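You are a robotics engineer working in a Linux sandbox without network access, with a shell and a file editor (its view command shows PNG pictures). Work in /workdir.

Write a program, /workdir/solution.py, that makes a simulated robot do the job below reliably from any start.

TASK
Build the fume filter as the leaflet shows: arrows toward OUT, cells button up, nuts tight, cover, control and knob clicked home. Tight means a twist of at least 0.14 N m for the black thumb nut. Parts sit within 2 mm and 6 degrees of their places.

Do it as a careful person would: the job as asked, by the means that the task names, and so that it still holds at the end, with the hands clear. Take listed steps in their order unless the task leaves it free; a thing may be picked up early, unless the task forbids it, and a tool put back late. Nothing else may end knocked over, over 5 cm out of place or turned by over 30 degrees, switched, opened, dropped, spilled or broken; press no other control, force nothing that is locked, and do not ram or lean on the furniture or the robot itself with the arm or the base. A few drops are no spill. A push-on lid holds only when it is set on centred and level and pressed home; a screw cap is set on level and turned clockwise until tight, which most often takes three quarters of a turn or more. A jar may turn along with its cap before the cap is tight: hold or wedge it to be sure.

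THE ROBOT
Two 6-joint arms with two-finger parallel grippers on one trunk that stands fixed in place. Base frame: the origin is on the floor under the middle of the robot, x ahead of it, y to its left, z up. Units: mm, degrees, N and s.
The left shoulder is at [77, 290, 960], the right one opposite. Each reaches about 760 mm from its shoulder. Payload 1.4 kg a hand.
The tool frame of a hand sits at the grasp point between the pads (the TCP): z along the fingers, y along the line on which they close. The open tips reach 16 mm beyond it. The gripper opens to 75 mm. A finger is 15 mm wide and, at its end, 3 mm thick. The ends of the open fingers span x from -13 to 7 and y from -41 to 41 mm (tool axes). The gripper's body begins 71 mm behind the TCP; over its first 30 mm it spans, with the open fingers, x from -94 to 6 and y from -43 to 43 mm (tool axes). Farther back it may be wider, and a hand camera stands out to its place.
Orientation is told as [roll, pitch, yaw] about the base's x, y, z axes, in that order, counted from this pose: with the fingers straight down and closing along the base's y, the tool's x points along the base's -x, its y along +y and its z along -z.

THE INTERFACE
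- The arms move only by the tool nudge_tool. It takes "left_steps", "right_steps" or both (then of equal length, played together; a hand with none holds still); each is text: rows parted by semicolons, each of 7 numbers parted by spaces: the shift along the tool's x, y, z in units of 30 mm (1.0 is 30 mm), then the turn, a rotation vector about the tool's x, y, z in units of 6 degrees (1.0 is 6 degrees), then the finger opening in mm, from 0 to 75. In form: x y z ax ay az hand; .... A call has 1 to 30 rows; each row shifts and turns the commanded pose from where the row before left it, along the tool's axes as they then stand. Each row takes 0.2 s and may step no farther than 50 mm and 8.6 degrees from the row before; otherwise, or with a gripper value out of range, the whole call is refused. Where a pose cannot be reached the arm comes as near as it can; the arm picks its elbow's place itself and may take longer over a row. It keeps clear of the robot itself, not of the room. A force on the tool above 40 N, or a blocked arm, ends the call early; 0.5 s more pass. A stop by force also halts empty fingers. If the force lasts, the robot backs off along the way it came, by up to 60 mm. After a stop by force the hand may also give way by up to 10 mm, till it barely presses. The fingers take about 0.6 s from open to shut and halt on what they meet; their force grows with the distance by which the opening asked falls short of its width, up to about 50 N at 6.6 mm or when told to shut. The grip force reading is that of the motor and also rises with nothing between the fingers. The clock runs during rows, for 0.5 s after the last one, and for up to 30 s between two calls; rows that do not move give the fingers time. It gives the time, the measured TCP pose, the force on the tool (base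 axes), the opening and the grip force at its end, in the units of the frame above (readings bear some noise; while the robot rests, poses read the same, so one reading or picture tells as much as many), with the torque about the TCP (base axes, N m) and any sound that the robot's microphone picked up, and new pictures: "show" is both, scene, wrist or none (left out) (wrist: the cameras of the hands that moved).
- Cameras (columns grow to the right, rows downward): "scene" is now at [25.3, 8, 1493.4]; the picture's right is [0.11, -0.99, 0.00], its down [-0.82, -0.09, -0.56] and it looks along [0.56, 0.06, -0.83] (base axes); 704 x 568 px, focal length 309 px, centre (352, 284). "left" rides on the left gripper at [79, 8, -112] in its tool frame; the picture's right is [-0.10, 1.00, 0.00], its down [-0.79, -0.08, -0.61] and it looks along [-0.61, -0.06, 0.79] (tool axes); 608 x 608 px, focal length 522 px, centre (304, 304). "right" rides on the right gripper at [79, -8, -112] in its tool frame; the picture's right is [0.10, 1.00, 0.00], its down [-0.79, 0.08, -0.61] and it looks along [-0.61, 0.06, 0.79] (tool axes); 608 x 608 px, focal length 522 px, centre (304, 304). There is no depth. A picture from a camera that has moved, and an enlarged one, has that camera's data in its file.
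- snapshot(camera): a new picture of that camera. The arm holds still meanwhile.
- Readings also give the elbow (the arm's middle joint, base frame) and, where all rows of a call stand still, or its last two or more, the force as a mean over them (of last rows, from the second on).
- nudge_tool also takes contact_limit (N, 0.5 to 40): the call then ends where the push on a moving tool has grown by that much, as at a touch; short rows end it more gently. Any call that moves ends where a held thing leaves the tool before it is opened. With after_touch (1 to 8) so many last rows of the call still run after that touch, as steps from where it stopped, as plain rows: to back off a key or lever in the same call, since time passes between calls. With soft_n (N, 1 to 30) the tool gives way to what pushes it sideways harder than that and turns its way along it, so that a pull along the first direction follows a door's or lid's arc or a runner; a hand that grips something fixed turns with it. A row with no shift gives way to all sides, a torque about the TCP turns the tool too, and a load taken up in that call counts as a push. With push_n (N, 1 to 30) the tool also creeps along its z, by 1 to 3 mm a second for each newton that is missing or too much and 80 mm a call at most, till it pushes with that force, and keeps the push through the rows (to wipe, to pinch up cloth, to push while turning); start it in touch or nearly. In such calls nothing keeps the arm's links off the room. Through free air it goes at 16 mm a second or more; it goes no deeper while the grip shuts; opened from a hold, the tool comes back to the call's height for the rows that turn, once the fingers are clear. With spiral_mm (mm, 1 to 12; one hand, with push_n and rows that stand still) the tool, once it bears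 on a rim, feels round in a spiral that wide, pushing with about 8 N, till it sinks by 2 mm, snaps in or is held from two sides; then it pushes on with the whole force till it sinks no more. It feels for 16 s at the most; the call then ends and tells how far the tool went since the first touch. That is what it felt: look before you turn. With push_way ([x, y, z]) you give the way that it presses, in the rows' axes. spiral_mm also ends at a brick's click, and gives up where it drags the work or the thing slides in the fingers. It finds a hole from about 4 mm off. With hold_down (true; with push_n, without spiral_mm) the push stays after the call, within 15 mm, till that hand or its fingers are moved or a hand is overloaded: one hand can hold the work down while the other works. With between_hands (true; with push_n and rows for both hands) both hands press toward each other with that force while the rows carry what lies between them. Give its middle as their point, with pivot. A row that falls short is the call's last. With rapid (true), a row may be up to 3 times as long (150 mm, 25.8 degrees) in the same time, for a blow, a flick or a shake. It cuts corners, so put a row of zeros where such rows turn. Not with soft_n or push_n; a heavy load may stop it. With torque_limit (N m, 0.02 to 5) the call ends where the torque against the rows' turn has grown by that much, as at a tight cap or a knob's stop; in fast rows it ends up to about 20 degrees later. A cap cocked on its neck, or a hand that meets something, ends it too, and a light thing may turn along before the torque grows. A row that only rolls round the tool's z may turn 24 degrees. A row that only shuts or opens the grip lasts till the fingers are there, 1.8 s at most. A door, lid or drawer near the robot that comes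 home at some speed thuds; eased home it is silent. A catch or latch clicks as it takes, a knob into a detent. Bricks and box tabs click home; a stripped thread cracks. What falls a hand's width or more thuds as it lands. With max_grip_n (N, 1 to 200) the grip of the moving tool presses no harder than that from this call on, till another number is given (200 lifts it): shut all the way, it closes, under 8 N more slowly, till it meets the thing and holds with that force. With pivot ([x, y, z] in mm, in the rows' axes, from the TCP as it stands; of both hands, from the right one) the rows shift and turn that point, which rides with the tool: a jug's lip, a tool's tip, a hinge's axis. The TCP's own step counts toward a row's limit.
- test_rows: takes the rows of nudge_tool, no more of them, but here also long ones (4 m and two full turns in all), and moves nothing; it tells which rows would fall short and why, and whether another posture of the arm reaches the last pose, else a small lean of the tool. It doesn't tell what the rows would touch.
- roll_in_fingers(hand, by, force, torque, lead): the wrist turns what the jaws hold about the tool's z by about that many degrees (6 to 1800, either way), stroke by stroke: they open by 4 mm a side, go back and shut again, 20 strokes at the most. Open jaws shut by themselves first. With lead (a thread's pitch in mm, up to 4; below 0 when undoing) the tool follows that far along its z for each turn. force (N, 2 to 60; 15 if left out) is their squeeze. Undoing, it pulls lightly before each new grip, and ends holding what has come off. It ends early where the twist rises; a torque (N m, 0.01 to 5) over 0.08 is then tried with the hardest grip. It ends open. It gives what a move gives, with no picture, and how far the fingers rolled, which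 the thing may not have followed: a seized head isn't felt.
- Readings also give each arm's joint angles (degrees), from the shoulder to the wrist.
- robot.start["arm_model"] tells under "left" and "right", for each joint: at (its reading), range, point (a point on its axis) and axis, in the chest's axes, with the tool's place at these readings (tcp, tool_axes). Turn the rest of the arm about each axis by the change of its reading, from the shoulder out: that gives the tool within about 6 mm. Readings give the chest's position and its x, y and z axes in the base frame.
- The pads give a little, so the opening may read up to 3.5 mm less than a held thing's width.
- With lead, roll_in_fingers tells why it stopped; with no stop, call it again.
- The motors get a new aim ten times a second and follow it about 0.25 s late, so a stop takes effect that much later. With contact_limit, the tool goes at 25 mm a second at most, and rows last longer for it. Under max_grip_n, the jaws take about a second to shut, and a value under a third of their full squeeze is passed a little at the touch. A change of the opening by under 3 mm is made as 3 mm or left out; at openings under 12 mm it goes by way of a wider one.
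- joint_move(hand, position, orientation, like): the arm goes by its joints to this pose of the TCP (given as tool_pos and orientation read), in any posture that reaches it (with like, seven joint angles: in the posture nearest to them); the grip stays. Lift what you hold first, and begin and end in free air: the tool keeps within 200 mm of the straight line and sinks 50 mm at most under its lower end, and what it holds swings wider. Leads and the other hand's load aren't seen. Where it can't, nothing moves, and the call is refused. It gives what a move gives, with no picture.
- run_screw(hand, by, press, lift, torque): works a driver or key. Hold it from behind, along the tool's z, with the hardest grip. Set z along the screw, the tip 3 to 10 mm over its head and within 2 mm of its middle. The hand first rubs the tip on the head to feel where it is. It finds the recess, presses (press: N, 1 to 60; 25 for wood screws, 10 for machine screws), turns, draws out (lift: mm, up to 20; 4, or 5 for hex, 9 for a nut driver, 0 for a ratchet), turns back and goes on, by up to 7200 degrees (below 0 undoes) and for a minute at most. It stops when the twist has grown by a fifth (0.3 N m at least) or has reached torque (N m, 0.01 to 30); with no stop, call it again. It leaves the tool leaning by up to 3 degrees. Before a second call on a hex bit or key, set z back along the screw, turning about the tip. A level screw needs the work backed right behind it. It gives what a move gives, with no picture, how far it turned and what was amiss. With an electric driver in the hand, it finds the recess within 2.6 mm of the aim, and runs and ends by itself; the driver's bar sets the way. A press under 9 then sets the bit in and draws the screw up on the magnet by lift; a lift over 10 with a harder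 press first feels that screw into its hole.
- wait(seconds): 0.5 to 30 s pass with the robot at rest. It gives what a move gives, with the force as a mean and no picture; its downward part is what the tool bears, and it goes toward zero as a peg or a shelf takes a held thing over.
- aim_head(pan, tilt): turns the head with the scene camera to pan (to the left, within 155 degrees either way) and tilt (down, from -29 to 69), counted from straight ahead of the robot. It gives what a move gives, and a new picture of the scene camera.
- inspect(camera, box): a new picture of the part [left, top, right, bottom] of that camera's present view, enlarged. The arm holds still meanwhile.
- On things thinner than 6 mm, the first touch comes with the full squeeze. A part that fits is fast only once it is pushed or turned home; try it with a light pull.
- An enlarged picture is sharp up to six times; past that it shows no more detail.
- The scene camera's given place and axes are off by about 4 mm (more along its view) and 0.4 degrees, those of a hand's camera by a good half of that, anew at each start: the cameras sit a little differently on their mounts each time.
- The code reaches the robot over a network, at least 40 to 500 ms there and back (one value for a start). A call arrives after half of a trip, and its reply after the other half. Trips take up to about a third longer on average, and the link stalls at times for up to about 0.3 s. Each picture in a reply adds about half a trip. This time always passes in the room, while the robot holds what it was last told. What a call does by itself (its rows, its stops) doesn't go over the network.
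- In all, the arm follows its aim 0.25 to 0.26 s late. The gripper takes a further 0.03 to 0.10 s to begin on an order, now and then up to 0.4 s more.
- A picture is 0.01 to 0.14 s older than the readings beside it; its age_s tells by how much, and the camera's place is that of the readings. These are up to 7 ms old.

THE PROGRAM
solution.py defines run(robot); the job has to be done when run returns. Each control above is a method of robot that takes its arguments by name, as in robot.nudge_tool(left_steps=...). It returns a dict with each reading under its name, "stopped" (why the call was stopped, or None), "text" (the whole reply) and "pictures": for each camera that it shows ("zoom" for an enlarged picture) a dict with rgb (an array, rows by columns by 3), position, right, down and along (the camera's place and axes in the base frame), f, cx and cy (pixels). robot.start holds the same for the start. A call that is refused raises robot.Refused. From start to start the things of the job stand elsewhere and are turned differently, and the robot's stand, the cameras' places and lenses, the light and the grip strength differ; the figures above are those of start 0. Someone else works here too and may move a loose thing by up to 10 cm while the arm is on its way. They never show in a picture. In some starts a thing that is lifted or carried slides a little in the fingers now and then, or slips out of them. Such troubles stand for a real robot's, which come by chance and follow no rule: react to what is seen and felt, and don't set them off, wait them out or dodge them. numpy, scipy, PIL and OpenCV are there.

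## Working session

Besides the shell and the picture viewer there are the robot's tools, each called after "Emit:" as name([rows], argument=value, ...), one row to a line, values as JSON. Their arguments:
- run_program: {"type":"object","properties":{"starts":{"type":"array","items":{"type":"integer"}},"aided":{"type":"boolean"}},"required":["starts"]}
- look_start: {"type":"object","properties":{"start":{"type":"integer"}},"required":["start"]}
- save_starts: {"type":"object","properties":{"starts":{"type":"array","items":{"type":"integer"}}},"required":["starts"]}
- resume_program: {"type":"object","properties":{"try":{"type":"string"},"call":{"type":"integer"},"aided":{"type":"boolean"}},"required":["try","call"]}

Start 0 reads:
time_s: 0.0
left_tool_pos: [307.1, 136.7, 973.9]
left_orientation: [0.2, -0.5, -0.3]
left_wrist_force: [-0.5, -0.5, 0.1]
left_ft_torque: [-0.04, -0.03, 0.01]
left_opening: 75.0
left_gripper_force: 0.1
left_joint angles: [29.5, 13.3, 0.0, 91.1, 75.4, 90.4, 29.2]
left_elbow: [130.0, 260.0, 1217.0]
right_tool_pos: [297.6, -148.7, 1019.5]
right_orientation: [0.6, 0.1, 0.5]
right_wrist_force: [-0.3, -0.6, 0.4]
right_ft_torque: [0.04, -0.02, 0.01]
right_opening: 75.0
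right_gripper_force: 0.0
right_joint angles: [28.0, 11.0, 0.0, 83.5, 85.4, 89.4, 27.5]
right_elbow: [121.9, -267.0, 1219.0]
chest position: [0.1, 0.2, 960.0]
chest axes: [[1.0, 0.0, 0.0], [0.0, 1.0, 0.0], [0.0, 0.0, 1.0]]
head pan, tilt: [6.4, 56.0]
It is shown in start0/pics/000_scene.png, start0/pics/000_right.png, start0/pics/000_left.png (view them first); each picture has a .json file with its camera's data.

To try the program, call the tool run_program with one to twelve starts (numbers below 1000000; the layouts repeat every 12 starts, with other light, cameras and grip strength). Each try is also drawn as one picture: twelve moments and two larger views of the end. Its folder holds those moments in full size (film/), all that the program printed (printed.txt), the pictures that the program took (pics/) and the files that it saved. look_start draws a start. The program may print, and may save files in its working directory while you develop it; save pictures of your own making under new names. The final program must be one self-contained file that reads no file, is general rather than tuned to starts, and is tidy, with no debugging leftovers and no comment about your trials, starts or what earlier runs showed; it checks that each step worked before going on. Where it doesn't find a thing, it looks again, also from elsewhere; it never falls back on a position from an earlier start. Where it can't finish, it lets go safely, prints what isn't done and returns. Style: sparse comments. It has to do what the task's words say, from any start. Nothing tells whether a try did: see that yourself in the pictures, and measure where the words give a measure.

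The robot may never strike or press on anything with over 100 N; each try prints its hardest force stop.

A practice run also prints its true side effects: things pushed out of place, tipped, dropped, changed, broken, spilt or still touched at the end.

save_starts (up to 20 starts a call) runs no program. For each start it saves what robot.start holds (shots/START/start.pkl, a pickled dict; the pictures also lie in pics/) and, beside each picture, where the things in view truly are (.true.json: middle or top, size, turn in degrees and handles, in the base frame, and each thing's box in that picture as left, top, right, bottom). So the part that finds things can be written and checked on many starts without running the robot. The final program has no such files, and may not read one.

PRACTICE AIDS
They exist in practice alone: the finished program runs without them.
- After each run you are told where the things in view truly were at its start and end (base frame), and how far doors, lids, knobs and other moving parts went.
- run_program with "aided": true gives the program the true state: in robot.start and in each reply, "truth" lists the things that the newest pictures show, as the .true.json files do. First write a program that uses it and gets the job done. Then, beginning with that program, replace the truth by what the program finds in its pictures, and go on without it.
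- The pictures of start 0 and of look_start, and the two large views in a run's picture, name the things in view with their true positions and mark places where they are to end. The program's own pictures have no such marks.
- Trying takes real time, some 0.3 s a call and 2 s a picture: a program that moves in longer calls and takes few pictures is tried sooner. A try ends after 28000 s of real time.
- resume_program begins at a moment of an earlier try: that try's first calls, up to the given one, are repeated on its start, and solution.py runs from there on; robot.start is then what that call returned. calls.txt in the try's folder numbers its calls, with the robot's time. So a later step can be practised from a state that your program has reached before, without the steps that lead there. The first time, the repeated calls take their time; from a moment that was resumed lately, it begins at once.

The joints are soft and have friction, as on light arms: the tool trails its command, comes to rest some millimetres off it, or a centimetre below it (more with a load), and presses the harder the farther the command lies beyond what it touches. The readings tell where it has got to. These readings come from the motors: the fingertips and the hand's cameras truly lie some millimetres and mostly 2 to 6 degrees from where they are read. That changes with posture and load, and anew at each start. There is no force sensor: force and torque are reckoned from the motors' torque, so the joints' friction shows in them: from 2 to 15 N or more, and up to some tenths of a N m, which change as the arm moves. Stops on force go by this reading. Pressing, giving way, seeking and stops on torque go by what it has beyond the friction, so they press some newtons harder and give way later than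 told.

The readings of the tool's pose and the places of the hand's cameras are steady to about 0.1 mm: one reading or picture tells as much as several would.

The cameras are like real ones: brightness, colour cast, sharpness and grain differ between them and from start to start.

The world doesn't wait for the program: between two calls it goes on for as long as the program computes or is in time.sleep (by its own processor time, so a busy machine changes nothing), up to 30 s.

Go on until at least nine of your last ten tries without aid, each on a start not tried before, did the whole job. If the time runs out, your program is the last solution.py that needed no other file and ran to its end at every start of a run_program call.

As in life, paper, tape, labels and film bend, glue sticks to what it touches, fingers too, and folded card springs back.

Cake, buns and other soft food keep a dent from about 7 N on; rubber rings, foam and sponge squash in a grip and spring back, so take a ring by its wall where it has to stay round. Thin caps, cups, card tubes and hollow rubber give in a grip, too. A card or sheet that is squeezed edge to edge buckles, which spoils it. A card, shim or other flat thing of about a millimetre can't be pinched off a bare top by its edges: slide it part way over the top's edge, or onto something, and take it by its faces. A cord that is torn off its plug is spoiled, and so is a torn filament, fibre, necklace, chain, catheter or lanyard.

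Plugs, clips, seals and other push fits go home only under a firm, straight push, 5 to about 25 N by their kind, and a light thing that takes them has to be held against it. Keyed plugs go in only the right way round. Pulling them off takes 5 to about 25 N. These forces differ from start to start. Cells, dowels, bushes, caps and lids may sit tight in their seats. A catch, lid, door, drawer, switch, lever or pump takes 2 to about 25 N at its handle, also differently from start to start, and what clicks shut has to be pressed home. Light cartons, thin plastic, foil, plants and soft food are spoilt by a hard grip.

```bash
cd /workdir; ls -laR . | head -50; nproc; free -g; python3 --version
```

```text
.:
total 16
drwxr-xr-x  4 agent agent 4096 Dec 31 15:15 .
drwxr-xr-x 22 root  root  4096 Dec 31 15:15 ..
drwxr-xr-x  2 agent agent 4096 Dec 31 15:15 pics
drwxr-xr-x  3 agent agent 4096 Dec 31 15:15 start0

./pics:
total 8
drwxr-xr-x 2 agent agent 4096 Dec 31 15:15 .
drwxr-xr-x 4 agent agent 4096 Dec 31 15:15 ..

./start0:
total 12
drwxr-xr-x 3 agent agent 4096 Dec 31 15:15 .
drwxr-xr-x 4 agent agent 4096 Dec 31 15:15 ..
drwxr-xr-x 2 agent agent 4096 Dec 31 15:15 pics

./start0/pics:
total 1516
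drwxr-xr-x 2 agent agent   4096 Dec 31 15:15 .
drwxr-xr-x 3 agent agent   4096 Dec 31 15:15 ..
-rw-r--r-- 1 agent agent    197 Jan  1  1970 000_left.json
-rw-r--r-- 1 agent agent 510183 Jan  1  1970 000_left.png
-rw-r--r-- 1 agent agent    196 Jan  1  1970 000_right.json
-rw-r--r-- 1 agent agent 483071 Jan  1  1970 000_right.png
-rw-r--r-- 1 agent agent    193 Jan  1  1970 000_scene.json
-rw-r--r-- 1 agent agent 532519 Jan  1  1970 000_scene.png
2
               total        used        free      shared  buff/cache   available
Mem:               3           0           3           0           0           3
Swap:              0           0           0
Python 3.13.15
```

View /workdir/start0/pics/000_scene.png

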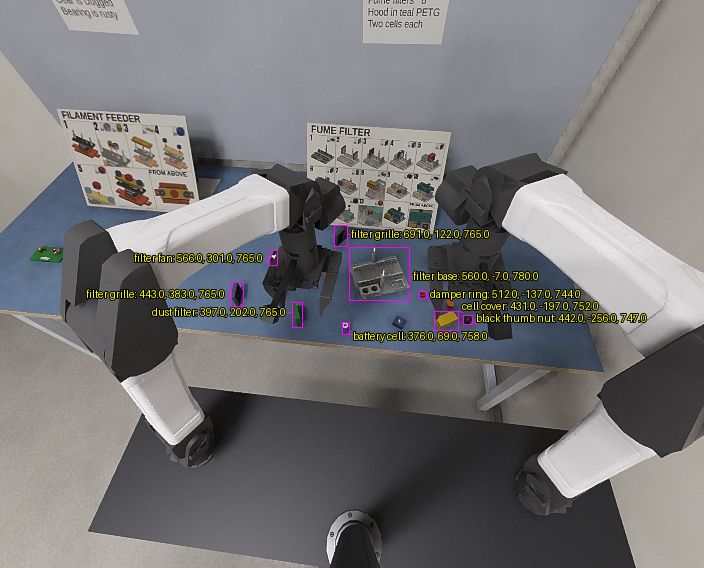

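View /workdir/start0/pics/000_right.png

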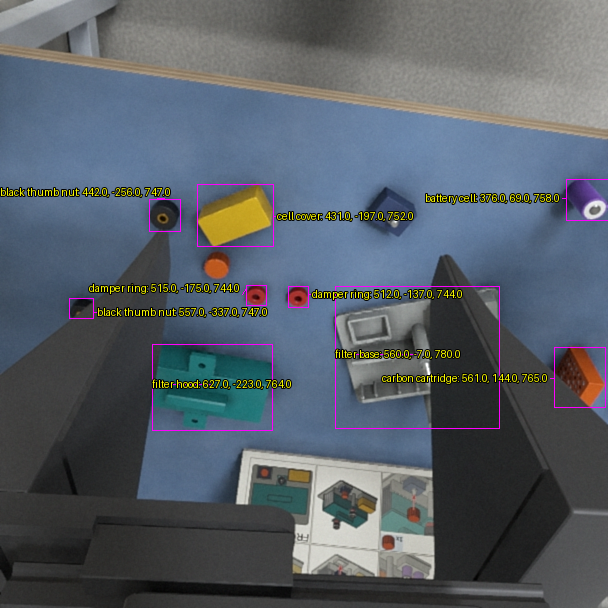

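View /workdir/start0/pics/000_left.png

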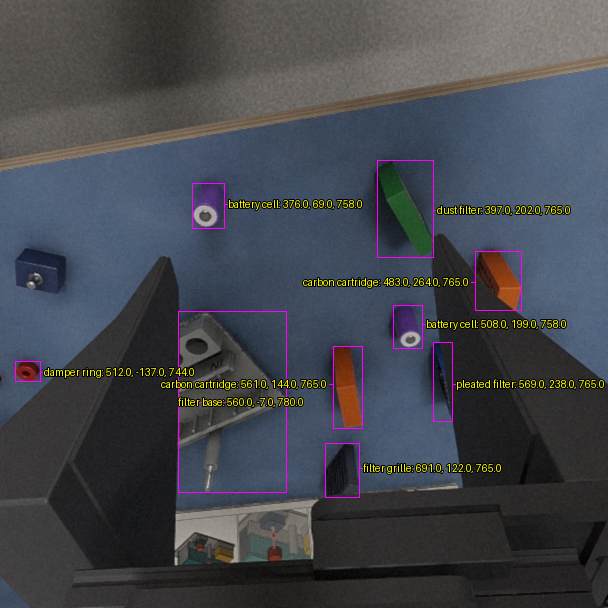

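Emit:
save_starts(starts=[0,1,2,3,4,5,6,7,8,9,10,11])

```text
shots/0: start.pkl, pics/000_scene.true.json, pics/000_right.true.json, pics/000_left.true.json
shots/1: start.pkl, pics/000_scene.true.json, pics/000_right.true.json, pics/000_left.true.json
shots/2: start.pkl, pics/000_scene.true.json, pics/000_right.true.json, pics/000_left.true.json
shots/3: start.pkl, pics/000_scene.true.json, pics/000_right.true.json, pics/000_left.true.json
shots/4: start.pkl, pics/000_scene.true.json, pics/000_right.true.json, pics/000_left.true.json
shots/5: start.pkl, pics/000_scene.true.json, pics/000_right.true.json, pics/000_left.true.json
shots/6: start.pkl, pics/000_scene.true.json, pics/000_right.true.json, pics/000_left.true.json
shots/7: start.pkl, pics/000_scene.true.json, pics/000_right.true.json, pics/000_left.true.json
shots/8: start.pkl, pics/000_scene.true.json, pics/000_right.true.json, pics/000_left.true.json
shots/9: start.pkl, pics/000_scene.true.json, pics/000_right.true.json, pics/000_left.true.json
shots/10: start.pkl, pics/000_scene.true.json, pics/000_right.true.json, pics/000_left.true.json
shots/11: start.pkl, pics/000_scene.true.json, pics/000_right.true.json, pics/000_left.true.json
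```

```bash
cd /workdir; cat start0/pics/*.json; pip list 2>/dev/null; which gcc g++ cc clang
```

```text
{"position": [226.4, 143.7, 1085.1], "right": [0.1041, 0.9945, 0.0057], "down": [0.7809, -0.0853, 0.6187], "along": [0.6158, -0.0599, -0.7855], "f": 521.8, "cx": 304.0, "cy": 304.0, "age_s": 0.041}{"position": [218.5, -157.5, 1131.7], "right": [-0.1062, 0.9943, 0.0112], "down": [0.787, 0.0772, 0.6121], "along": [0.6077, 0.0738, -0.7907], "f": 521.8, "cx": 304.0, "cy": 304.0, "age_s": 0.027}{"position": [25.3, 8.0, 1493.4], "right": [0.1113, -0.9938, 0.0], "down": [-0.8235, -0.0922, -0.5598], "along": [0.5563, 0.0623, -0.8286], "f": 309.4, "cx": 352.0, "cy": 284.0, "age_s": 0.027}which: no gcc in (/usr/local/sbin:/usr/local/bin:/usr/sbin:/usr/bin:/sbin:/bin)
which: no g++ in (/usr/local/sbin:/usr/local/bin:/usr/sbin:/usr/bin:/sbin:/bin)
which: no cc in (/usr/local/sbin:/usr/local/bin:/usr/sbin:/usr/bin:/sbin:/bin)
which: no clang in (/usr/local/sbin:/usr/local/bin:/usr/sbin:/usr/bin:/sbin:/bin)
```

```bash
cd /workdir; python3 -c "
import numpy, scipy, PIL, cv2
print(numpy.__version__, scipy.__version__, PIL.__version__, cv2.__version__)
import pickle
s=pickle.load(open('shots/0/start.pkl','rb'))
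for k,v in s.items():
    if k=='pictures':
        print({c:list(p.keys()) for c,p in v.items()})
    else: print(k, ':', v)
"; for f in shots/0/pics/*.true.json; do echo $f; cat $f; echo; done; python3 -c "import pkgutil; print(sorted(m.name for m in pkgutil.iter_modules() if 'site-packages' in str(m.module_finder)))"
```

```text
2.3.5 1.16.1 12.3.0 4.12.0
stopped : None
text : time_s: 0.0
left_tool_pos: [307.1, 136.7, 973.9]
left_orientation: [0.2, -0.5, -0.3]
left_wrist_force: [-0.5, -0.5, 0.1]
left_ft_torque: [-0.04, -0.03, 0.01]
left_opening: 75.0
left_gripper_force: 0.1
left_joint angles: [29.5, 13.3, 0.0, 91.1, 75.4, 90.4, 29.2]
left_elbow: [130.0, 260.0, 1217.0]
right_tool_pos: [297.6, -148.7, 1019.5]
right_orientation: [0.6, 0.1, 0.5]
right_wrist_force: [-0.3, -0.6, 0.4]
right_ft_torque: [0.04, -0.02, 0.01]
right_opening: 75.0
right_gripper_force: 0.0
right_joint angles: [28.0, 11.0, 0.0, 83.5, 85.4, 89.4, 27.5]
right_elbow: [121.9, -267.0, 1219.0]
chest position: [0.1, 0.2, 960.0]
chest axes: [[1.0, 0.0, 0.0], [0.0, 1.0, 0.0], [0.0, 0.0, 1.0]]
head pan, tilt: [6.4, 56.0]
time_s : 0.0
left_tool_pos : [307.1, 136.7, 973.9]
left_orientation : [0.2, -0.5, -0.3]
left_wrist_force : [-0.5, -0.5, 0.1]
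left_ft_torque : [-0.04, -0.03, 0.01]
left_opening : 75.0
left_gripper_force : 0.1
left_joint angles : [29.5, 13.3, 0.0, 91.1, 75.4, 90.4, 29.2]
left_elbow : [130.0, 260.0, 1217.0]
right_tool_pos : [297.6, -148.7, 1019.5]
right_orientation : [0.6, 0.1, 0.5]
right_wrist_force : [-0.3, -0.6, 0.4]
right_ft_torque : [0.04, -0.02, 0.01]
right_opening : 75.0
right_gripper_force : 0.0
right_joint angles : [28.0, 11.0, 0.0, 83.5, 85.4, 89.4, 27.5]
right_elbow : [121.9, -267.0, 1219.0]
chest position : [0.1, 0.2, 960.0]
chest axes : [[1.0, 0.0, 0.0], [0.0, 1.0, 0.0], [0.0, 0.0, 1.0]]
head pan, tilt : [6.4, 56.0]
{'scene': ['position', 'right', 'down', 'along', 'f', 'cx', 'cy', 'age_s', 'rgb'], 'right': ['position', 'right', 'down', 'along', 'f', 'cx', 'cy', 'age_s', 'rgb'], 'left': ['position', 'right', 'down', 'along', 'f', 'cx', 'cy', 'age_s', 'rgb']}
arm_model : {'left': {'at': [29.54, 13.26, 0.0, 91.08, 75.37, 90.43, 29.19], 'range': [[-148.0, 173.0], [-88.0, 118.0], [0.0, 0.0], [2.0, 175.0], [-88.0, 88.0], [2.0, 178.0], [-118.0, 118.0]], 'point': [[60.0, 300.0, -40.9], [77.4, 290.1, 0.0], [77.4, 290.1, 0.0], [130.1, 260.3, 257.0], [349.5, 135.9, 254.4], [384.2, 116.3, 180.6], [350.1, 135.9, 145.1]], 'axis': [[0.0, 0.0, -1.0], [0.493, 0.87, 0.0], [0.0, 0.0, 0.0], [0.493, 0.87, 0.0], [0.493, 0.87, 0.0], [0.87, -0.493, 0.0051], [-0.0081, -0.004, 1.0]], 'slides': [False, False, False, False, False, False, False], 'tcp': [307.2, 136.7, 13.8], 'tool_axes': [[-1.0, 0.006, -0.0081], [0.006, 1.0, 0.0041], [0.0081, 0.004, -1.0]]}, 'right': {'at': [28.02, 11.02, 0.0, 83.47, 85.35, 89.44, 27.5], 'range': [[-148.0, 173.0], [-88.0, 118.0], [0.0, 0.0], [2.0, 175.0], [-88.0, 88.0], [2.0, 178.0], [-118.0, 118.0]], 'point': [[60.0, -300.0, -40.9], [77.6, -290.6, 0.0], [77.6, -290.6, 0.0], [122.2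, -266.9, 259.1], [341.9, -149.9, 299.8], [377.0, -131.3, 225.9], [342.1, -149.5, 190.5]], 'axis': [[0.0, 0.0, 1.0], [-0.4698, 0.8828, 0.0], [0.0, 0.0, 0.0], [-0.4698, 0.8828, 0.0], [-0.4698, 0.8828, 0.0], [-0.8828, -0.4698, -0.0028], [-0.0022, 0.01, -0.9999]], 'slides': [False, False, False, False, False, False, False], 'tcp': [297.8, -148.6, 59.6], 'tool_axes': [[-1.0, -0.0091, 0.0021], [-0.0091, 0.9999, 0.01], [-0.0022, 0.01, -0.9999]]}}
shots/0/pics/000_left.true.json
{"time_s": 0.0, "things": [{"name": "filter base", "centre": [560.0, -7.0, 780.0], "size": [150.0, 126.0, 80.0], "yaw": -68.0, "tilt": 0, "foot_top_z": [740.0, 820.0], "box": [178, 311, 286, 492]}, {"name": "filter grille", "centre": [443.0, 383.0, 765.0], "size": [10.0, 50.0, 50.0], "yaw": -81.0, "tilt": 0, "foot_top_z": [740.0, 790.0]}, {"name": "dust filter", "centre": [397.0, 202.0, 765.0], "size": [12.0, 50.0, 50.0], "yaw": -67.0, "tilt": 0, "foot_top_z": [740.0, 790.0], "box": [377, 160, 433, 257]}, {"name": "pleated filter", "centre": [569.0, 238.0, 765.0], "size": [24.0, 50.0, 50.0], "yaw": -84.0, "tilt": 0, "foot_top_z": [740.0, 790.0], "box": [433, 342, 452, 421]}, {"name": "carbon cartridge", "centre": [483.0, 264.0, 765.0], "size": [15.0, 50.0, 50.0], "yaw": -98.0, "tilt": 0, "foot_top_z": [740.0, 790.0], "box": [475, 251, 521, 310]}, {"name": "carbon cartridge", "centre": [561.0, 144.0, 765.0], "size": [15.0, 50.0, 50.0], "yaw": -89.0, "tilt": 0, "foot_top_z": [740.0, 790.0], "box": [333, 346, 362, 428]}, {"name": "filter fan", "centre": [566.0, 301.0, 765.0], "size": [20.0, 50.0, 50.0], "yaw": -94.0, "tilt": 0, "foot_top_z": [740.0, 790.0]}, {"name": "filter grille", "centre": [691.0, 122.0, 765.0], "size": [10.0, 50.0, 50.0], "yaw": -123.0, "tilt": 0, "foot_top_z": [740.0, 790.0], "box":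 [325, 443, 359, 497]}, {"name": "filter hood", "centre": [627.0, -223.0, 764.0], "size": [136.0, 108.0, 47.0], "yaw": -95.0, "tilt": 0, "foot_top_z": [740.0, 787.0]}, {"name": "damper ring", "centre": [512.0, -137.0, 744.0], "size": [18.0, 18.0, 8.0], "yaw": -92.0, "tilt": 0, "foot_top_z": [740.0, 748.0], "box": [15, 361, 40, 381]}, {"name": "battery cell", "centre": [508.0, 199.0, 758.0], "size": [18.0, 18.0, 35.0], "yaw": -125.0, "tilt": 0, "foot_top_z": [740.0, 775.0], "box": [393, 305, 422, 348]}, {"name": "damper ring", "centre": [515.0, -175.0, 744.0], "size": [18.0, 18.0, 8.0], "yaw": -91.0, "tilt": 0, "foot_top_z": [740.0, 748.0]}, {"name": "battery cell", "centre": [376.0, 69.0, 758.0], "size": [18.0, 18.0, 35.0], "yaw": -62.0, "tilt": 0, "foot_top_z": [740.0, 775.0], "box": [192, 183, 224, 228]}, {"name": "black thumb nut", "centre": [442.0, -256.0, 747.0], "size": [22.0, 22.0, 13.0], "yaw": -81.0, "tilt": 0, "foot_top_z": [740.0, 753.0]}, {"name": "black thumb nut", "centre": [557.0, -337.0, 747.0], "size": [22.0, 22.0, 13.0], "yaw": -113.0, "tilt": 0, "foot_top_z": [740.0, 753.0]}, {"name": "cell cover", "centre": [431.0, -197.0, 752.0], "size": [53.0, 27.0, 24.0], "yaw": -59.0, "tilt": 0, "foot_top_z": [740.0, 764.0]}]}
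shots/0/pics/000_right.true.json
{"time_s": 0.0, "things": [{"name": "filter base", "centre": [560.0, -7.0, 780.0], "size": [150.0, 126.0, 80.0], "yaw": -68.0, "tilt": 0, "foot_top_z": [740.0, 820.0], "box": [335, 286, 499, 428]}, {"name": "filter grille", "centre": [443.0, 383.0, 765.0], "size": [10.0, 50.0, 50.0], "yaw": -81.0, "tilt": 0, "foot_top_z": [740.0, 790.0]}, {"name": "dust filter", "centre": [397.0, 202.0, 765.0], "size": [12.0, 50.0, 50.0], "yaw": -67.0, "tilt": 0, "foot_top_z": [740.0, 790.0]}, {"name": "pleated filter", "centre": [569.0, 238.0, 765.0], "size": [24.0, 50.0, 50.0], "yaw": -84.0, "tilt": 0, "foot_top_z": [740.0, 790.0]}, {"name": "carbon cartridge", "centre": [483.0, 264.0, 765.0], "size": [15.0, 50.0, 50.0], "yaw": -98.0, "tilt": 0, "foot_top_z": [740.0, 790.0]}, {"name": "carbon cartridge", "centre": [561.0, 144.0, 765.0], "size": [15.0, 50.0, 50.0], "yaw": -89.0, "tilt": 0, "foot_top_z": [740.0, 790.0], "box": [554, 347, 605, 407]}, {"name": "filter fan", "centre": [566.0, 301.0, 765.0], "size": [20.0, 50.0, 50.0], "yaw": -94.0, "tilt": 0, "foot_top_z": [740.0, 790.0]}, {"name": "filter grille", "centre": [691.0, 122.0, 765.0], "size": [10.0, 50.0, 50.0], "yaw": -123.0, "tilt": 0, "foot_top_z": [740.0, 790.0]}, {"name": "filter hood", "centre": [627.0, -223.0, 764.0], "size": [136.0, 108.0, 47.0], "yaw": -95.0, "tilt": 0, "foot_top_z": [740.0, 787.0], "box": [152, 344, 272, 430]}, {"name": "damper ring", "centre": [512.0, -137.0, 744.0], "size": [18.0, 18.0, 8.0], "yaw": -92.0, "tilt": 0, "foot_top_z": [740.0, 748.0], "box": [288, 286, 308, 307]}, {"name": "battery cell", "centre": [508.0, 199.0, 758.0], "size": [18.0, 18.0, 35.0], "yaw": -125.0, "tilt": 0, "foot_top_z": [740.0, 775.0]}, {"name": "damper ring", "centre": [515.0, -175.0, 744.0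], "size": [18.0, 18.0, 8.0], "yaw": -91.0, "tilt": 0, "foot_top_z": [740.0, 748.0], "box": [246, 285, 266, 305]}, {"name": "battery cell", "centre": [376.0, 69.0, 758.0], "size": [18.0, 18.0, 35.0], "yaw": -62.0, "tilt": 0, "foot_top_z": [740.0, 775.0], "box": [566, 179, 608, 220]}, {"name": "black thumb nut", "centre": [442.0, -256.0, 747.0], "size": [22.0, 22.0, 13.0], "yaw": -81.0, "tilt": 0, "foot_top_z": [740.0, 753.0], "box": [149, 199, 180, 231]}, {"name": "black thumb nut", "centre": [557.0, -337.0, 747.0], "size": [22.0, 22.0, 13.0], "yaw": -113.0, "tilt": 0, "foot_top_z": [740.0, 753.0], "box": [69, 298, 93, 318]}, {"name": "cell cover", "centre": [431.0, -197.0, 752.0], "size": [53.0, 27.0, 24.0], "yaw": -59.0, "tilt": 0, "foot_top_z": [740.0, 764.0], "box": [197, 184, 273, 246]}]}
shots/0/pics/000_scene.true.json
{"time_s": 0.0, "things": [{"name": "filter base", "centre": [560.0, -7.0, 780.0], "size": [150.0, 126.0, 80.0], "yaw": -68.0, "tilt": 0, "foot_top_z": [740.0, 820.0], "box": [349, 247, 409, 300]}, {"name": "filter grille", "centre": [443.0, 383.0, 765.0], "size": [10.0, 50.0, 50.0], "yaw": -81.0, "tilt": 0, "foot_top_z": [740.0, 790.0], "box": [231, 282, 243, 306]}, {"name": "dust filter", "centre": [397.0, 202.0, 765.0], "size": [12.0, 50.0, 50.0], "yaw": -67.0, "tilt": 0, "foot_top_z": [740.0, 790.0], "box": [292, 302, 302, 327]}, {"name": "pleated filter", "centre": [569.0, 238.0, 765.0], "size": [24.0, 50.0, 50.0], "yaw": -84.0, "tilt": 0, "foot_top_z": [740.0, 790.0]}, {"name": "carbon cartridge", "centre": [483.0, 264.0, 765.0], "size": [15.0, 50.0, 50.0], "yaw": -98.0, "tilt": 0, "foot_top_z": [740.0, 790.0]}, {"name": "carbon cartridge", "centre": [561.0, 144.0, 765.0], "size": [15.0, 50.0, 50.0], "yaw": -89.0, "tilt": 0, "foot_top_z": [740.0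, 790.0]}, {"name": "filter fan", "centre": [566.0, 301.0, 765.0], "size": [20.0, 50.0, 50.0], "yaw": -94.0, "tilt": 0, "foot_top_z": [740.0, 790.0], "box": [269, 250, 277, 265]}, {"name": "filter grille", "centre": [691.0, 122.0, 765.0], "size": [10.0, 50.0, 50.0], "yaw": -123.0, "tilt": 0, "foot_top_z": [740.0, 790.0], "box": [334, 225, 347, 246]}, {"name": "filter hood", "centre": [627.0, -223.0, 764.0], "size": [136.0, 108.0, 47.0], "yaw": -95.0, "tilt": 0, "foot_top_z": [740.0, 787.0]}, {"name": "damper ring", "centre": [512.0, -137.0, 744.0], "size": [18.0, 18.0, 8.0], "yaw": -92.0, "tilt": 0, "foot_top_z": [740.0, 748.0], "box": [419, 291, 426, 298]}, {"name": "battery cell", "centre": [508.0, 199.0, 758.0], "size": [18.0, 18.0, 35.0], "yaw": -125.0, "tilt": 0, "foot_top_z": [740.0, 775.0]}, {"name": "damper ring", "centre": [515.0, -175.0, 744.0], "size": [18.0, 18.0, 8.0], "yaw": -91.0, "tilt": 0, "foot_top_z": [740.0, 748.0]}, {"name": "battery cell", "centre": [376.0, 69.0, 758.0], "size": [18.0, 18.0, 35.0], "yaw": -62.0, "tilt": 0, "foot_top_z": [740.0, 775.0], "box": [342, 322, 349, 334]}, {"name": "black thumb nut", "centre": [442.0, -256.0, 747.0], "size": [22.0, 22.0, 13.0], "yaw": -81.0, "tilt": 0, "foot_top_z": [740.0, 753.0], "box": [463, 315, 472, 324]}, {"name": "black thumb nut", "centre": [557.0, -337.0, 747.0], "size": [22.0, 22.0, 13.0], "yaw": -113.0, "tilt": 0, "foot_top_z": [740.0, 753.0]}, {"name": "cell cover", "centre": [431.0, -197.0, 752.0], "size": [53.0, 27.0, 24.0], "yaw": -59.0, "tilt": 0, "foot_top_z": [740.0, 764.0], "box": [434, 311, 458, 330]}]}
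['OpenGL', 'PIL', 'absl', 'etils', 'fsspec', 'glfw', 'importlib_resources', 'mujoco', 'numpy', 'scipy', 'typing_extensions', 'zipp']
```

```bash
cd /workdir; cat > solution.py <<'EOF'
import numpy as np
def run(robot):
    r = robot.inspect(camera="scene", box=[300,115,460,235])
    r = robot.inspect(camera="scene", box=[350,0,460,60])
    r = robot.aim_head(pan=0, tilt=25)
    r = robot.inspect(camera="scene", box=[200,100,500,340])
    print(r["text"])
    print([m for m in dir(robot) if not m.startswith('_')])
EOF
python3 - <<'EOF'
import json
for s in range(12):
    t=json.load(open(f'/workdir/shots/{s}/pics/000_scene.true.json'))['things']
    print(s)
    for o in t: print('   ',o['name'],o['centre'],o['size'],o['yaw'],o['tilt'],o['foot_top_z'], {k:v for k,v in o.items() if k not in('name','centre','size','yaw','tilt','foot_top_z','box')} or '')
EOF
```

```text
0
    filter base [560.0, -7.0, 780.0] [150.0, 126.0, 80.0] -68.0 0 [740.0, 820.0] 
    filter grille [443.0, 383.0, 765.0] [10.0, 50.0, 50.0] -81.0 0 [740.0, 790.0] 
    dust filter [397.0, 202.0, 765.0] [12.0, 50.0, 50.0] -67.0 0 [740.0, 790.0] 
    pleated filter [569.0, 238.0, 765.0] [24.0, 50.0, 50.0] -84.0 0 [740.0, 790.0] 
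    carbon cartridge [483.0, 264.0, 765.0] [15.0, 50.0, 50.0] -98.0 0 [740.0, 790.0] 
    carbon cartridge [561.0, 144.0, 765.0] [15.0, 50.0, 50.0] -89.0 0 [740.0, 790.0] 
    filter fan [566.0, 301.0, 765.0] [20.0, 50.0, 50.0] -94.0 0 [740.0, 790.0] 
    filter grille [691.0, 122.0, 765.0] [10.0, 50.0, 50.0] -123.0 0 [740.0, 790.0] 
    filter hood [627.0, -223.0, 764.0] [136.0, 108.0, 47.0] -95.0 0 [740.0, 787.0] 
    damper ring [512.0, -137.0, 744.0] [18.0, 18.0, 8.0] -92.0 0 [740.0, 748.0] 
    battery cell [508.0, 199.0, 758.0] [18.0, 18.0, 35.0] -125.0 0 [740.0, 775.0] 
    damper ring [515.0, -175.0, 744.0] [18.0, 18.0, 8.0] -91.0 0 [740.0, 748.0] 
    battery cell [376.0, 69.0, 758.0] [18.0, 18.0, 35.0] -62.0 0 [740.0, 775.0] 
    black thumb nut [442.0, -256.0, 747.0] [22.0, 22.0, 13.0] -81.0 0 [740.0, 753.0] 
    black thumb nut [557.0, -337.0, 747.0] [22.0, 22.0, 13.0] -113.0 0 [740.0, 753.0] 
    cell cover [431.0, -197.0, 752.0] [53.0, 27.0, 24.0] -59.0 0 [740.0, 764.0] 
1
    filter base [580.0, 36.0, 780.0] [150.0, 126.0, 80.0] -77.0 0 [740.0, 820.0] 
    filter grille [383.0, 222.0, 765.0] [10.0, 50.0, 50.0] -60.0 0 [740.0, 790.0] 
    dust filter [473.0, 168.0, 765.0] [12.0, 50.0, 50.0] -123.0 0 [740.0, 790.0] 
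    pleated filter [589.0, 388.0, 765.0] [24.0, 50.0, 50.0] -116.0 0 [740.0, 790.0] 
    carbon cartridge [495.0, 252.0, 765.0] [15.0, 50.0, 50.0] -62.0 0 [740.0, 790.0] 
    carbon cartridge [585.0, 185.0, 765.0] [15.0, 50.0, 50.0] -65.0 0 [740.0, 790.0] 
    filter fan [539.0, 310.0, 765.0] [20.0, 50.0, 50.0] -121.0 0 [740.0, 790.0] 
    filter grille [728.0, 240.0, 765.0] [10.0, 50.0, 50.0] -65.0 0 [740.0, 790.0] 
    filter hood [634.0, -168.0, 764.0] [136.0, 108.0, 47.0] -77.0 0 [740.0, 787.0] 
    damper ring [520.0, -166.0, 744.0] [18.0, 18.0, 8.0] -65.0 0 [740.0, 748.0] 
    battery cell [380.0, 75.0, 758.0] [18.0, 18.0, 35.0] -77.0 0 [740.0, 775.0] 
    battery cell [466.0, 44.0, 758.0] [18.0, 18.0, 35.0] -63.0 0 [740.0, 775.0] 
    black thumb nut [636.0, -320.0, 747.0] [22.0, 22.0, 13.0] -67.0 0 [740.0, 753.0] 
    black thumb nut [585.0, -307.0, 747.0] [22.0, 22.0, 13.0] -87.0 0 [740.0, 753.0] 
    cell cover [405.0, -289.0, 752.0] [53.0, 27.0, 24.0] -98.0 0 [740.0, 764.0] 
    speed control [444.0, -193.0, 755.0] [30.0, 24.0, 30.0] -119.0 0 [740.0, 770.0] 
2
    filter base [559.0, 47.0, 780.0] [150.0, 126.0, 80.0] -99.0 0 [740.0, 820.0] 
    filter grille [500.0, 342.0, 765.0] [10.0, 50.0, 50.0] -66.0 0 [740.0, 790.0] 
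    dust filter [570.0, 190.0, 765.0] [12.0, 50.0, 50.0] -121.0 0 [740.0, 790.0] 
    pleated filter [601.0, 322.0, 765.0] [24.0, 50.0, 50.0] -121.0 0 [740.0, 790.0] 
    carbon cartridge [391.0, 270.0, 765.0] [15.0, 50.0, 50.0] -58.0 0 [740.0, 790.0] 
    carbon cartridge [669.0, 209.0, 765.0] [15.0, 50.0, 50.0] -75.0 0 [740.0, 790.0] 
    filter fan [560.0, 258.0, 765.0] [20.0, 50.0, 50.0] -56.0 0 [740.0, 790.0] 
    filter grille [650.0, 163.0, 765.0] [10.0, 50.0, 50.0] -103.0 0 [740.0, 790.0] 
    filter hood [621.0, -162.0, 764.0] [136.0, 108.0, 47.0] -96.0 0 [740.0, 787.0] 
    damper ring [520.0, -99.0, 744.0] [18.0, 18.0, 8.0] -92.0 0 [740.0, 748.0] 
    battery cell [386.0, 54.0, 758.0] [18.0, 18.0, 35.0] -75.0 0 [740.0, 775.0] 
    damper ring [517.0, -172.0, 744.0] [18.0, 18.0, 8.0] -114.0 0 [740.0, 748.0] 
    battery cell [401.0, 99.0, 758.0] [18.0, 18.0, 35.0] -72.0 0 [740.0, 775.0] 
    black thumb nut [643.0, -320.0, 747.0] [22.0, 22.0, 13.0] -113.0 0 [740.0, 753.0] 
    black thumb nut [553.0, -314.0, 747.0] [22.0, 22.0, 13.0] -124.0 0 [740.0, 753.0] 
    cell cover [444.0, -223.0, 752.0] [53.0, 27.0, 24.0] -106.0 0 [740.0, 764.0] 
3
    filter base [559.0, 22.0, 780.0] [150.0, 126.0, 80.0] -64.0 0 [740.0, 820.0] 
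    filter grille [530.0, 283.0, 765.0] [10.0, 50.0, 50.0] -53.0 0 [740.0, 790.0] 
    dust filter [396.0, 207.0, 765.0] [12.0, 50.0, 50.0] -102.0 0 [740.0, 790.0] 
    pleated filter [535.0, 356.0, 765.0] [24.0, 50.0, 50.0] -61.0 0 [740.0, 790.0] 
    carbon cartridge [422.0, 258.0, 765.0] [15.0, 50.0, 50.0] -95.0 0 [740.0, 790.0] 
    carbon cartridge [679.0, 191.0, 765.0] [15.0, 50.0, 50.0] -82.0 0 [740.0, 790.0] 
    filter fan [601.0, 259.0, 765.0] [20.0, 50.0, 50.0] -109.0 0 [740.0, 790.0] 
    filter grille [677.0, 147.0, 765.0] [10.0, 50.0, 50.0] -93.0 0 [740.0, 790.0] 
    filter hood [720.0, -197.0, 764.0] [136.0, 108.0, 47.0] -88.0 0 [740.0, 787.0] 
    damper ring [392.0, -28.0, 744.0] [18.0, 18.0, 8.0] -102.0 0 [740.0, 748.0] 
    battery cell [395.0, 90.0, 758.0] [18.0, 18.0, 35.0] -117.0 0 [740.0, 775.0] 
    damper ring [516.0, -122.0, 744.0] [18.0, 18.0, 8.0] -72.0 0 [740.0, 748.0] 
    battery cell [518.0, 213.0, 758.0] [18.0, 18.0, 35.0] -92.0 0 [740.0, 775.0] 
    black thumb nut [463.0, -362.0, 747.0] [22.0, 22.0, 13.0] -62.0 0 [740.0, 753.0] 
    cell cover [395.0, -299.0, 752.0] [53.0, 27.0, 24.0] -47.0 0 [740.0, 764.0] 
    speed control [386.0, -143.0, 755.0] [30.0, 24.0, 30.0] -104.0 0 [740.0, 770.0] 
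4
    filter base [594.0, 56.0, 780.0] [150.0, 126.0, 80.0] -97.0 0 [740.0, 820.0] 
    filter grille [531.0, 347.0, 765.0] [10.0, 50.0, 50.0] -98.0 0 [740.0, 790.0] 
    dust filter [450.0, 196.0, 765.0] [12.0, 50.0, 50.0] -66.0 0 [740.0, 790.0] 
    pleated filter [496.0, 443.0, 765.0] [24.0, 50.0, 50.0] -59.0 0 [740.0, 790.0] 
    carbon cartridge [459.0, 316.0, 765.0] [15.0, 50.0, 50.0] -94.0 0 [740.0, 790.0] 
    carbon cartridge [561.0, 201.0, 765.0] [15.0, 50.0, 50.0] -118.0 0 [740.0, 790.0] 
    filter fan [676.0, 247.0, 765.0] [20.0, 50.0, 50.0] -85.0 0 [740.0, 790.0] 
    filter grille [606.0, 326.0, 765.0] [10.0, 50.0, 50.0] -72.0 0 [740.0, 790.0] 
    filter hood [646.0, -138.0, 764.0] [136.0, 108.0, 47.0] -64.0 0 [740.0, 787.0] 
    damper ring [485.0, -123.0, 744.0] [18.0, 18.0, 8.0] -105.0 0 [740.0, 748.0] 
    battery cell [368.0, 94.0, 758.0] [18.0, 18.0, 35.0] -114.0 0 [740.0, 775.0] 
    damper ring [527.0, -125.0, 744.0] [18.0, 18.0, 8.0] -98.0 0 [740.0, 748.0] 
    battery cell [475.0, 134.0, 758.0] [18.0, 18.0, 35.0] -121.0 0 [740.0, 775.0] 
    black thumb nut [521.0, -217.0, 747.0] [22.0, 22.0, 13.0] -60.0 0 [740.0, 753.0] 
    black thumb nut [571.0, -297.0, 747.0] [22.0, 22.0, 13.0] -91.0 0 [740.0, 753.0] 
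    cell cover [451.0, -276.0, 752.0] [53.0, 27.0, 24.0] -88.0 0 [740.0, 764.0] 
5
    filter base [555.0, 21.0, 780.0] [150.0, 126.0, 80.0] -59.0 0 [740.0, 820.0] 
    filter grille [588.0, 335.0, 765.0] [10.0, 50.0, 50.0] -75.0 0 [740.0, 790.0] 
    dust filter [414.0, 207.0, 765.0] [12.0, 50.0, 50.0] -108.0 0 [740.0, 790.0] 
    pleated filter [658.0, 330.0, 765.0] [24.0, 50.0, 50.0] -87.0 0 [740.0, 790.0] 
    carbon cartridge [455.0, 289.0, 765.0] [15.0, 50.0, 50.0] -56.0 0 [740.0, 790.0] 
    carbon cartridge [560.0, 242.0, 765.0] [15.0, 50.0, 50.0] -96.0 0 [740.0, 790.0] 
    filter fan [666.0, 181.0, 765.0] [20.0, 50.0, 50.0] -74.0 0 [740.0, 790.0] 
    filter grille [735.0, 252.0, 765.0] [10.0, 50.0, 50.0] -65.0 0 [740.0, 790.0] 
    filter hood [692.0, -213.0, 764.0] [136.0, 108.0, 47.0] -94.0 0 [740.0, 787.0] 
    damper ring [501.0, -140.0, 744.0] [18.0, 18.0, 8.0] -108.0 0 [740.0, 748.0] 
    battery cell [557.0, 156.0, 758.0] [18.0, 18.0, 35.0] -57.0 0 [740.0, 775.0] 
    damper ring [575.0, -174.0, 744.0] [18.0, 18.0, 8.0] -72.0 0 [740.0, 748.0] 
    battery cell [473.0, 159.0, 758.0] [18.0, 18.0, 35.0] -120.0 0 [740.0, 775.0] 
    black thumb nut [576.0, -280.0, 747.0] [22.0, 22.0, 13.0] -65.0 0 [740.0, 753.0] 
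    black thumb nut [398.0, -313.0, 747.0] [22.0, 22.0, 13.0] -65.0 0 [740.0, 753.0] 
    cell cover [469.0, -318.0, 752.0] [53.0, 27.0, 24.0] -77.0 0 [740.0, 764.0] 
6
    filter base [605.0, 55.0, 780.0] [150.0, 126.0, 80.0] -97.0 0 [740.0, 820.0] 
    filter grille [474.0, 361.0, 765.0] [10.0, 50.0, 50.0] -69.0 0 [740.0, 790.0] 
    dust filter [490.0, 116.0, 765.0] [12.0, 50.0, 50.0] -81.0 0 [740.0, 790.0] 
    pleated filter [577.0, 353.0, 765.0] [24.0, 50.0, 50.0] -107.0 0 [740.0, 790.0] 
    carbon cartridge [419.0, 252.0, 765.0] [15.0, 50.0, 50.0] -88.0 0 [740.0, 790.0] 
    carbon cartridge [686.0, 193.0, 765.0] [15.0, 50.0, 50.0] -65.0 0 [740.0, 790.0] 
    filter fan [543.0, 296.0, 765.0] [20.0, 50.0, 50.0] -81.0 0 [740.0, 790.0] 
    filter grille [692.0, 268.0, 765.0] [10.0, 50.0, 50.0] -114.0 0 [740.0, 790.0] 
    filter hood [725.0, -200.0, 764.0] [136.0, 108.0, 47.0] -87.0 0 [740.0, 787.0] 
    battery cell [533.0, 222.0, 758.0] [18.0, 18.0, 35.0] -82.0 0 [740.0, 775.0] 
    damper ring [487.0, -241.0, 744.0] [18.0, 18.0, 8.0] -129.0 0 [740.0, 748.0] 
    battery cell [419.0, 142.0, 758.0] [18.0, 18.0, 35.0] -97.0 0 [740.0, 775.0] 
    black thumb nut [562.0, -154.0, 747.0] [22.0, 22.0, 13.0] -104.0 0 [740.0, 753.0] 
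    black thumb nut [467.0, -368.0, 747.0] [22.0, 22.0, 13.0] -62.0 0 [740.0, 753.0] 
    cell cover [381.0, -202.0, 752.0] [53.0, 27.0, 24.0] -65.0 0 [740.0, 764.0] 
    speed control [388.0, -121.0, 755.0] [30.0, 24.0, 30.0] -90.0 0 [740.0, 770.0] 
7
    filter base [619.0, 21.0, 780.0] [150.0, 126.0, 80.0] -99.0 0 [740.0, 820.0] 
    filter grille [438.0, 332.0, 765.0] [10.0, 50.0, 50.0] -86.0 0 [740.0, 790.0] 
    dust filter [480.0, 275.0, 765.0] [12.0, 50.0, 50.0] -106.0 0 [740.0, 790.0] 
    pleated filter [553.0, 247.0, 765.0] [24.0, 50.0, 50.0] -95.0 0 [740.0, 790.0] 
    carbon cartridge [383.0, 289.0, 765.0] [15.0, 50.0, 50.0] -55.0 0 [740.0, 790.0] 
    carbon cartridge [616.0, 205.0, 765.0] [15.0, 50.0, 50.0] -104.0 0 [740.0, 790.0] 
    filter fan [652.0, 288.0, 765.0] [20.0, 50.0, 50.0] -80.0 0 [740.0, 790.0] 
    filter grille [610.0, 157.0, 765.0] [10.0, 50.0, 50.0] -65.0 0 [740.0, 790.0] 
    filter hood [668.0, -189.0, 764.0] [136.0, 108.0, 47.0] -97.0 0 [740.0, 787.0] 
    damper ring [501.0, -102.0, 744.0] [18.0, 18.0, 8.0] -99.0 0 [740.0, 748.0] 
    battery cell [493.0, 40.0, 758.0] [18.0, 18.0, 35.0] -66.0 0 [740.0, 775.0] 
    damper ring [416.0, -154.0, 744.0] [18.0, 18.0, 8.0] -119.0 0 [740.0, 748.0] 
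    battery cell [517.0, 200.0, 758.0] [18.0, 18.0, 35.0] -75.0 0 [740.0, 775.0] 
    black thumb nut [624.0, -322.0, 747.0] [22.0, 22.0, 13.0] -116.0 0 [740.0, 753.0] 
    black thumb nut [434.0, -310.0, 747.0] [22.0, 22.0, 13.0] -122.0 0 [740.0, 753.0] 
    cell cover [469.0, -253.0, 752.0] [53.0, 27.0, 24.0] -89.0 0 [740.0, 764.0] 
8
    filter base [502.0, 67.0, 780.0] [150.0, 126.0, 80.0] -98.0 0 [740.0, 820.0] 
    filter grille [362.0, 351.0, 765.0] [10.0, 50.0, 50.0] -51.0 0 [740.0, 790.0] 
    dust filter [332.0, 238.0, 765.0] [12.0, 50.0, 50.0] -62.0 0 [740.0, 790.0] 
    pleated filter [605.0, 395.0, 765.0] [24.0, 50.0, 50.0] -79.0 0 [740.0, 790.0] 
    carbon cartridge [505.0, 213.0, 765.0] [15.0, 50.0, 50.0] -87.0 0 [740.0, 790.0] 
    carbon cartridge [533.0, 293.0, 765.0] [15.0, 50.0, 50.0] -78.0 0 [740.0, 790.0] 
    filter fan [614.0, 251.0, 765.0] [20.0, 50.0, 50.0] -101.0 0 [740.0, 790.0] 
    filter grille [572.0, 209.0, 765.0] [10.0, 50.0, 50.0] -77.0 0 [740.0, 790.0] 
    filter hood [606.0, -205.0, 764.0] [136.0, 108.0, 47.0] -94.0 0 [740.0, 787.0] 
    damper ring [526.0, -82.0, 744.0] [18.0, 18.0, 8.0] -90.0 0 [740.0, 748.0] 
    battery cell [317.0, 124.0, 758.0] [18.0, 18.0, 35.0] -82.0 0 [740.0, 775.0] 
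    damper ring [433.0, -47.0, 744.0] [18.0, 18.0, 8.0] -118.0 0 [740.0, 748.0] 
    battery cell [405.0, 212.0, 758.0] [18.0, 18.0, 35.0] -67.0 0 [740.0, 775.0] 
    black thumb nut [514.0, -193.0, 747.0] [22.0, 22.0, 13.0] -96.0 0 [740.0, 753.0] 
    black thumb nut [473.0, -312.0, 747.0] [22.0, 22.0, 13.0] -67.0 0 [740.0, 753.0] 
    cell cover [340.0, -194.0, 752.0] [53.0, 27.0, 24.0] -84.0 0 [740.0, 764.0] 
9
    filter base [564.0, -13.0, 780.0] [150.0, 126.0, 80.0] -79.0 0 [740.0, 820.0] 
    filter grille [572.0, 229.0, 765.0] [10.0, 50.0, 50.0] -93.0 0 [740.0, 790.0] 
    dust filter [529.0, 110.0, 765.0] [12.0, 50.0, 50.0] -122.0 0 [740.0, 790.0] 
    pleated filter [559.0, 384.0, 765.0] [24.0, 50.0, 50.0] -127.0 0 [740.0, 790.0] 
    carbon cartridge [503.0, 275.0, 765.0] [15.0, 50.0, 50.0] -57.0 0 [740.0, 790.0] 
    carbon cartridge [638.0, 205.0, 765.0] [15.0, 50.0, 50.0] -102.0 0 [740.0, 790.0] 
    filter fan [595.0, 285.0, 765.0] [20.0, 50.0, 50.0] -65.0 0 [740.0, 790.0] 
    filter grille [604.0, 135.0, 765.0] [10.0, 50.0, 50.0] -75.0 0 [740.0, 790.0] 
    filter hood [672.0, -253.0, 764.0] [136.0, 108.0, 47.0] -104.0 0 [740.0, 787.0] 
    damper ring [457.0, -102.0, 744.0] [18.0, 18.0, 8.0] -85.0 0 [740.0, 748.0] 
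    battery cell [498.0, 163.0, 758.0] [18.0, 18.0, 35.0] -64.0 0 [740.0, 775.0] 
    damper ring [501.0, -153.0, 744.0] [18.0, 18.0, 8.0] -73.0 0 [740.0, 748.0] 
    battery cell [377.0, -43.0, 758.0] [18.0, 18.0, 35.0] -95.0 0 [740.0, 775.0] 
    black thumb nut [575.0, -185.0, 747.0] [22.0, 22.0, 13.0] -97.0 0 [740.0, 753.0] 
    black thumb nut [570.0, -286.0, 747.0] [22.0, 22.0, 13.0] -112.0 0 [740.0, 753.0] 
    cell cover [477.0, -301.0, 752.0] [53.0, 27.0, 24.0] -74.0 0 [740.0, 764.0] 
10
    filter base [618.0, -9.0, 780.0] [150.0, 126.0, 80.0] -94.0 0 [740.0, 820.0] 
    filter grille [447.0, 368.0, 765.0] [10.0, 50.0, 50.0] -66.0 0 [740.0, 790.0] 
    dust filter [421.0, 208.0, 765.0] [12.0, 50.0, 50.0] -59.0 0 [740.0, 790.0] 
    pleated filter [582.0, 391.0, 765.0] [24.0, 50.0, 50.0] -104.0 0 [740.0, 790.0] 
    carbon cartridge [457.0, 292.0, 765.0] [15.0, 50.0, 50.0] -95.0 0 [740.0, 790.0] 
    carbon cartridge [595.0, 242.0, 765.0] [15.0, 50.0, 50.0] -107.0 0 [740.0, 790.0] 
    filter fan [575.0, 289.0, 765.0] [20.0, 50.0, 50.0] -103.0 0 [740.0, 790.0] 
    filter grille [679.0, 137.0, 765.0] [10.0, 50.0, 50.0] -92.0 0 [740.0, 790.0] 
    filter hood [642.0, -186.0, 764.0] [136.0, 108.0, 47.0] -102.0 0 [740.0, 787.0] 
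    damper ring [446.0, -69.0, 744.0] [18.0, 18.0, 8.0] -114.0 0 [740.0, 748.0] 
    battery cell [397.0, 54.0, 758.0] [18.0, 18.0, 35.0] -71.0 0 [740.0, 775.0] 
    damper ring [470.0, -137.0, 744.0] [18.0, 18.0, 8.0] -112.0 0 [740.0, 748.0] 
    battery cell [427.0, 154.0, 758.0] [18.0, 18.0, 35.0] -117.0 0 [740.0, 775.0] 
    black thumb nut [422.0, -352.0, 747.0] [22.0, 22.0, 13.0] -95.0 0 [740.0, 753.0] 
    cell cover [406.0, -246.0, 752.0] [53.0, 27.0, 24.0] -118.0 0 [740.0, 764.0] 
    speed control [401.0, -130.0, 755.0] [30.0, 24.0, 30.0] -85.0 0 [740.0, 770.0] 
11
    filter base [549.0, 42.0, 780.0] [150.0, 126.0, 80.0] -100.0 0 [740.0, 820.0] 
    filter grille [384.0, 236.0, 765.0] [10.0, 50.0, 50.0] -52.0 0 [740.0, 790.0] 
    dust filter [458.0, 254.0, 765.0] [12.0, 50.0, 50.0] -90.0 0 [740.0, 790.0] 
    pleated filter [556.0, 356.0, 765.0] [24.0, 50.0, 50.0] -94.0 0 [740.0, 790.0] 
    carbon cartridge [579.0, 277.0, 765.0] [15.0, 50.0, 50.0] -102.0 0 [740.0, 790.0] 
    carbon cartridge [516.0, 173.0, 765.0] [15.0, 50.0, 50.0] -93.0 0 [740.0, 790.0] 
    filter fan [646.0, 162.0, 765.0] [20.0, 50.0, 50.0] -114.0 0 [740.0, 790.0] 
    filter grille [691.0, 238.0, 765.0] [10.0, 50.0, 50.0] -84.0 0 [740.0, 790.0] 
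    filter hood [647.0, -264.0, 764.0] [136.0, 108.0, 47.0] -122.0 0 [740.0, 787.0] 
    damper ring [617.0, -109.0, 744.0] [18.0, 18.0, 8.0] -76.0 0 [740.0, 748.0] 
    battery cell [435.0, 32.0, 758.0] [18.0, 18.0, 35.0] -80.0 0 [740.0, 775.0] 
    damper ring [503.0, -179.0, 744.0] [18.0, 18.0, 8.0] -74.0 0 [740.0, 748.0] 
    battery cell [448.0, 163.0, 758.0] [18.0, 18.0, 35.0] -110.0 0 [740.0, 775.0] 
    black thumb nut [535.0, -266.0, 747.0] [22.0, 22.0, 13.0] -85.0 0 [740.0, 753.0] 
    black thumb nut [493.0, -276.0, 747.0] [22.0, 22.0, 13.0] -73.0 0 [740.0, 753.0] 
    cell cover [418.0, -332.0, 752.0] [53.0, 27.0, 24.0] -54.0 0 [740.0, 764.0] 
```

Emit:
run_program(starts=[0])

```text
start 0: the program ran to its end; ended at 2 s after 4 calls; force stops 0; side effects: none; picture: runs/002_start0/film.png
truly, at the start (base frame, mm): filter base middle [560.0, -7.0, 780.0], turned -68.0 degrees; filter grille middle [443.0, 383.0, 765.0], turned -81.0 degrees; dust filter middle [397.0, 202.0, 765.0], turned -67.0 degrees; pleated filter middle [569.0, 238.0, 765.0], turned -84.0 degrees; carbon cartridge middle [483.0, 264.0, 765.0], turned -98.0 degrees; carbon cartridge middle [561.0, 144.0, 765.0], turned -89.0 degrees; filter fan middle [566.0, 301.0, 765.0], turned -94.0 degrees; filter grille middle [691.0, 122.0, 765.0], turned -123.0 degrees; filter hood middle [627.0, -223.0, 764.0], turned -95.0 degrees; damper ring middle [512.0, -137.0, 744.0], turned -92.0 degrees; battery cell middle [508.0, 199.0, 758.0], turned -125.0 degrees; damper ring middle [515.0, -175.0, 744.0], turned -91.0 degrees; battery cell middle [376.0, 69.0, 758.0], turned -62.0 degrees; black thumb nut middle [442.0, -256.0, 747.0], turned -81.0 degrees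; black thumb nut middle [557.0, -337.0, 747.0], turned -113.0 degrees; cell cover middle [431.0, -197.0, 752.0], turned -59.0 degrees
truly, at the end (base frame, mm): filter base middle [560.0, -7.0, 780.0], turned -68.0 degrees; filter grille middle [443.0, 383.0, 765.0], turned -81.0 degrees; dust filter middle [397.0, 202.0, 765.0], turned -67.0 degrees; pleated filter middle [569.0, 238.0, 765.0], turned -84.0 degrees; carbon cartridge middle [483.0, 264.0, 765.0], turned -98.0 degrees; carbon cartridge middle [561.0, 144.0, 765.0], turned -89.0 degrees; filter fan middle [566.0, 301.0, 765.0], turned -94.0 degrees; filter grille middle [691.0, 122.0, 765.0], turned -123.0 degrees; filter hood middle [627.0, -223.0, 764.0], turned -95.0 degrees; damper ring middle [512.0, -137.0, 744.0], turned -92.0 degrees; battery cell middle [508.0, 199.0, 758.0], turned -125.0 degrees; damper ring middle [515.0, -175.0, 744.0], turned -91.0 degrees; battery cell middle [376.0, 69.0, 758.0], turned -62.0 degrees; black thumb nut middle [442.0, -256.0, 747.0], turned -81.0 degrees; black thumb nut middle [557.0, -337.0, 747.0], turned -113.0 degrees; cell cover middle [431.0, -197.0, 752.0], turned -59.0 degrees
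2.35 times; it has an f, cx and cy of its own
['Refused', 'start']
```

```bash
cd /workdir; ls -R runs/002_start0; cat runs/002_start0/calls.txt
```

```text
runs/002_start0:
calls.txt
film
film.png
pics
printed.txt
solution.py

runs/002_start0/film:
00_0s.png
01_0s.png
02_0s.png
03_2s.png
04_2s.png
05_2s.png
06_2s.png
07_2s.png
08_2s.png
09_2s.png
10_2s.png
11_2s.png

runs/002_start0/pics:
000_left.json
000_left.png
000_right.json
000_right.png
000_scene.json
000_scene.png
001_zoom.json
001_zoom.png
002_zoom.json
002_zoom.png
003_scene.json
003_scene.png
004_zoom.json
004_zoom.png
1 0.1 s inspect
2 0.3 s inspect
3 1.8 s aim_head
4 2.0 s inspect
```

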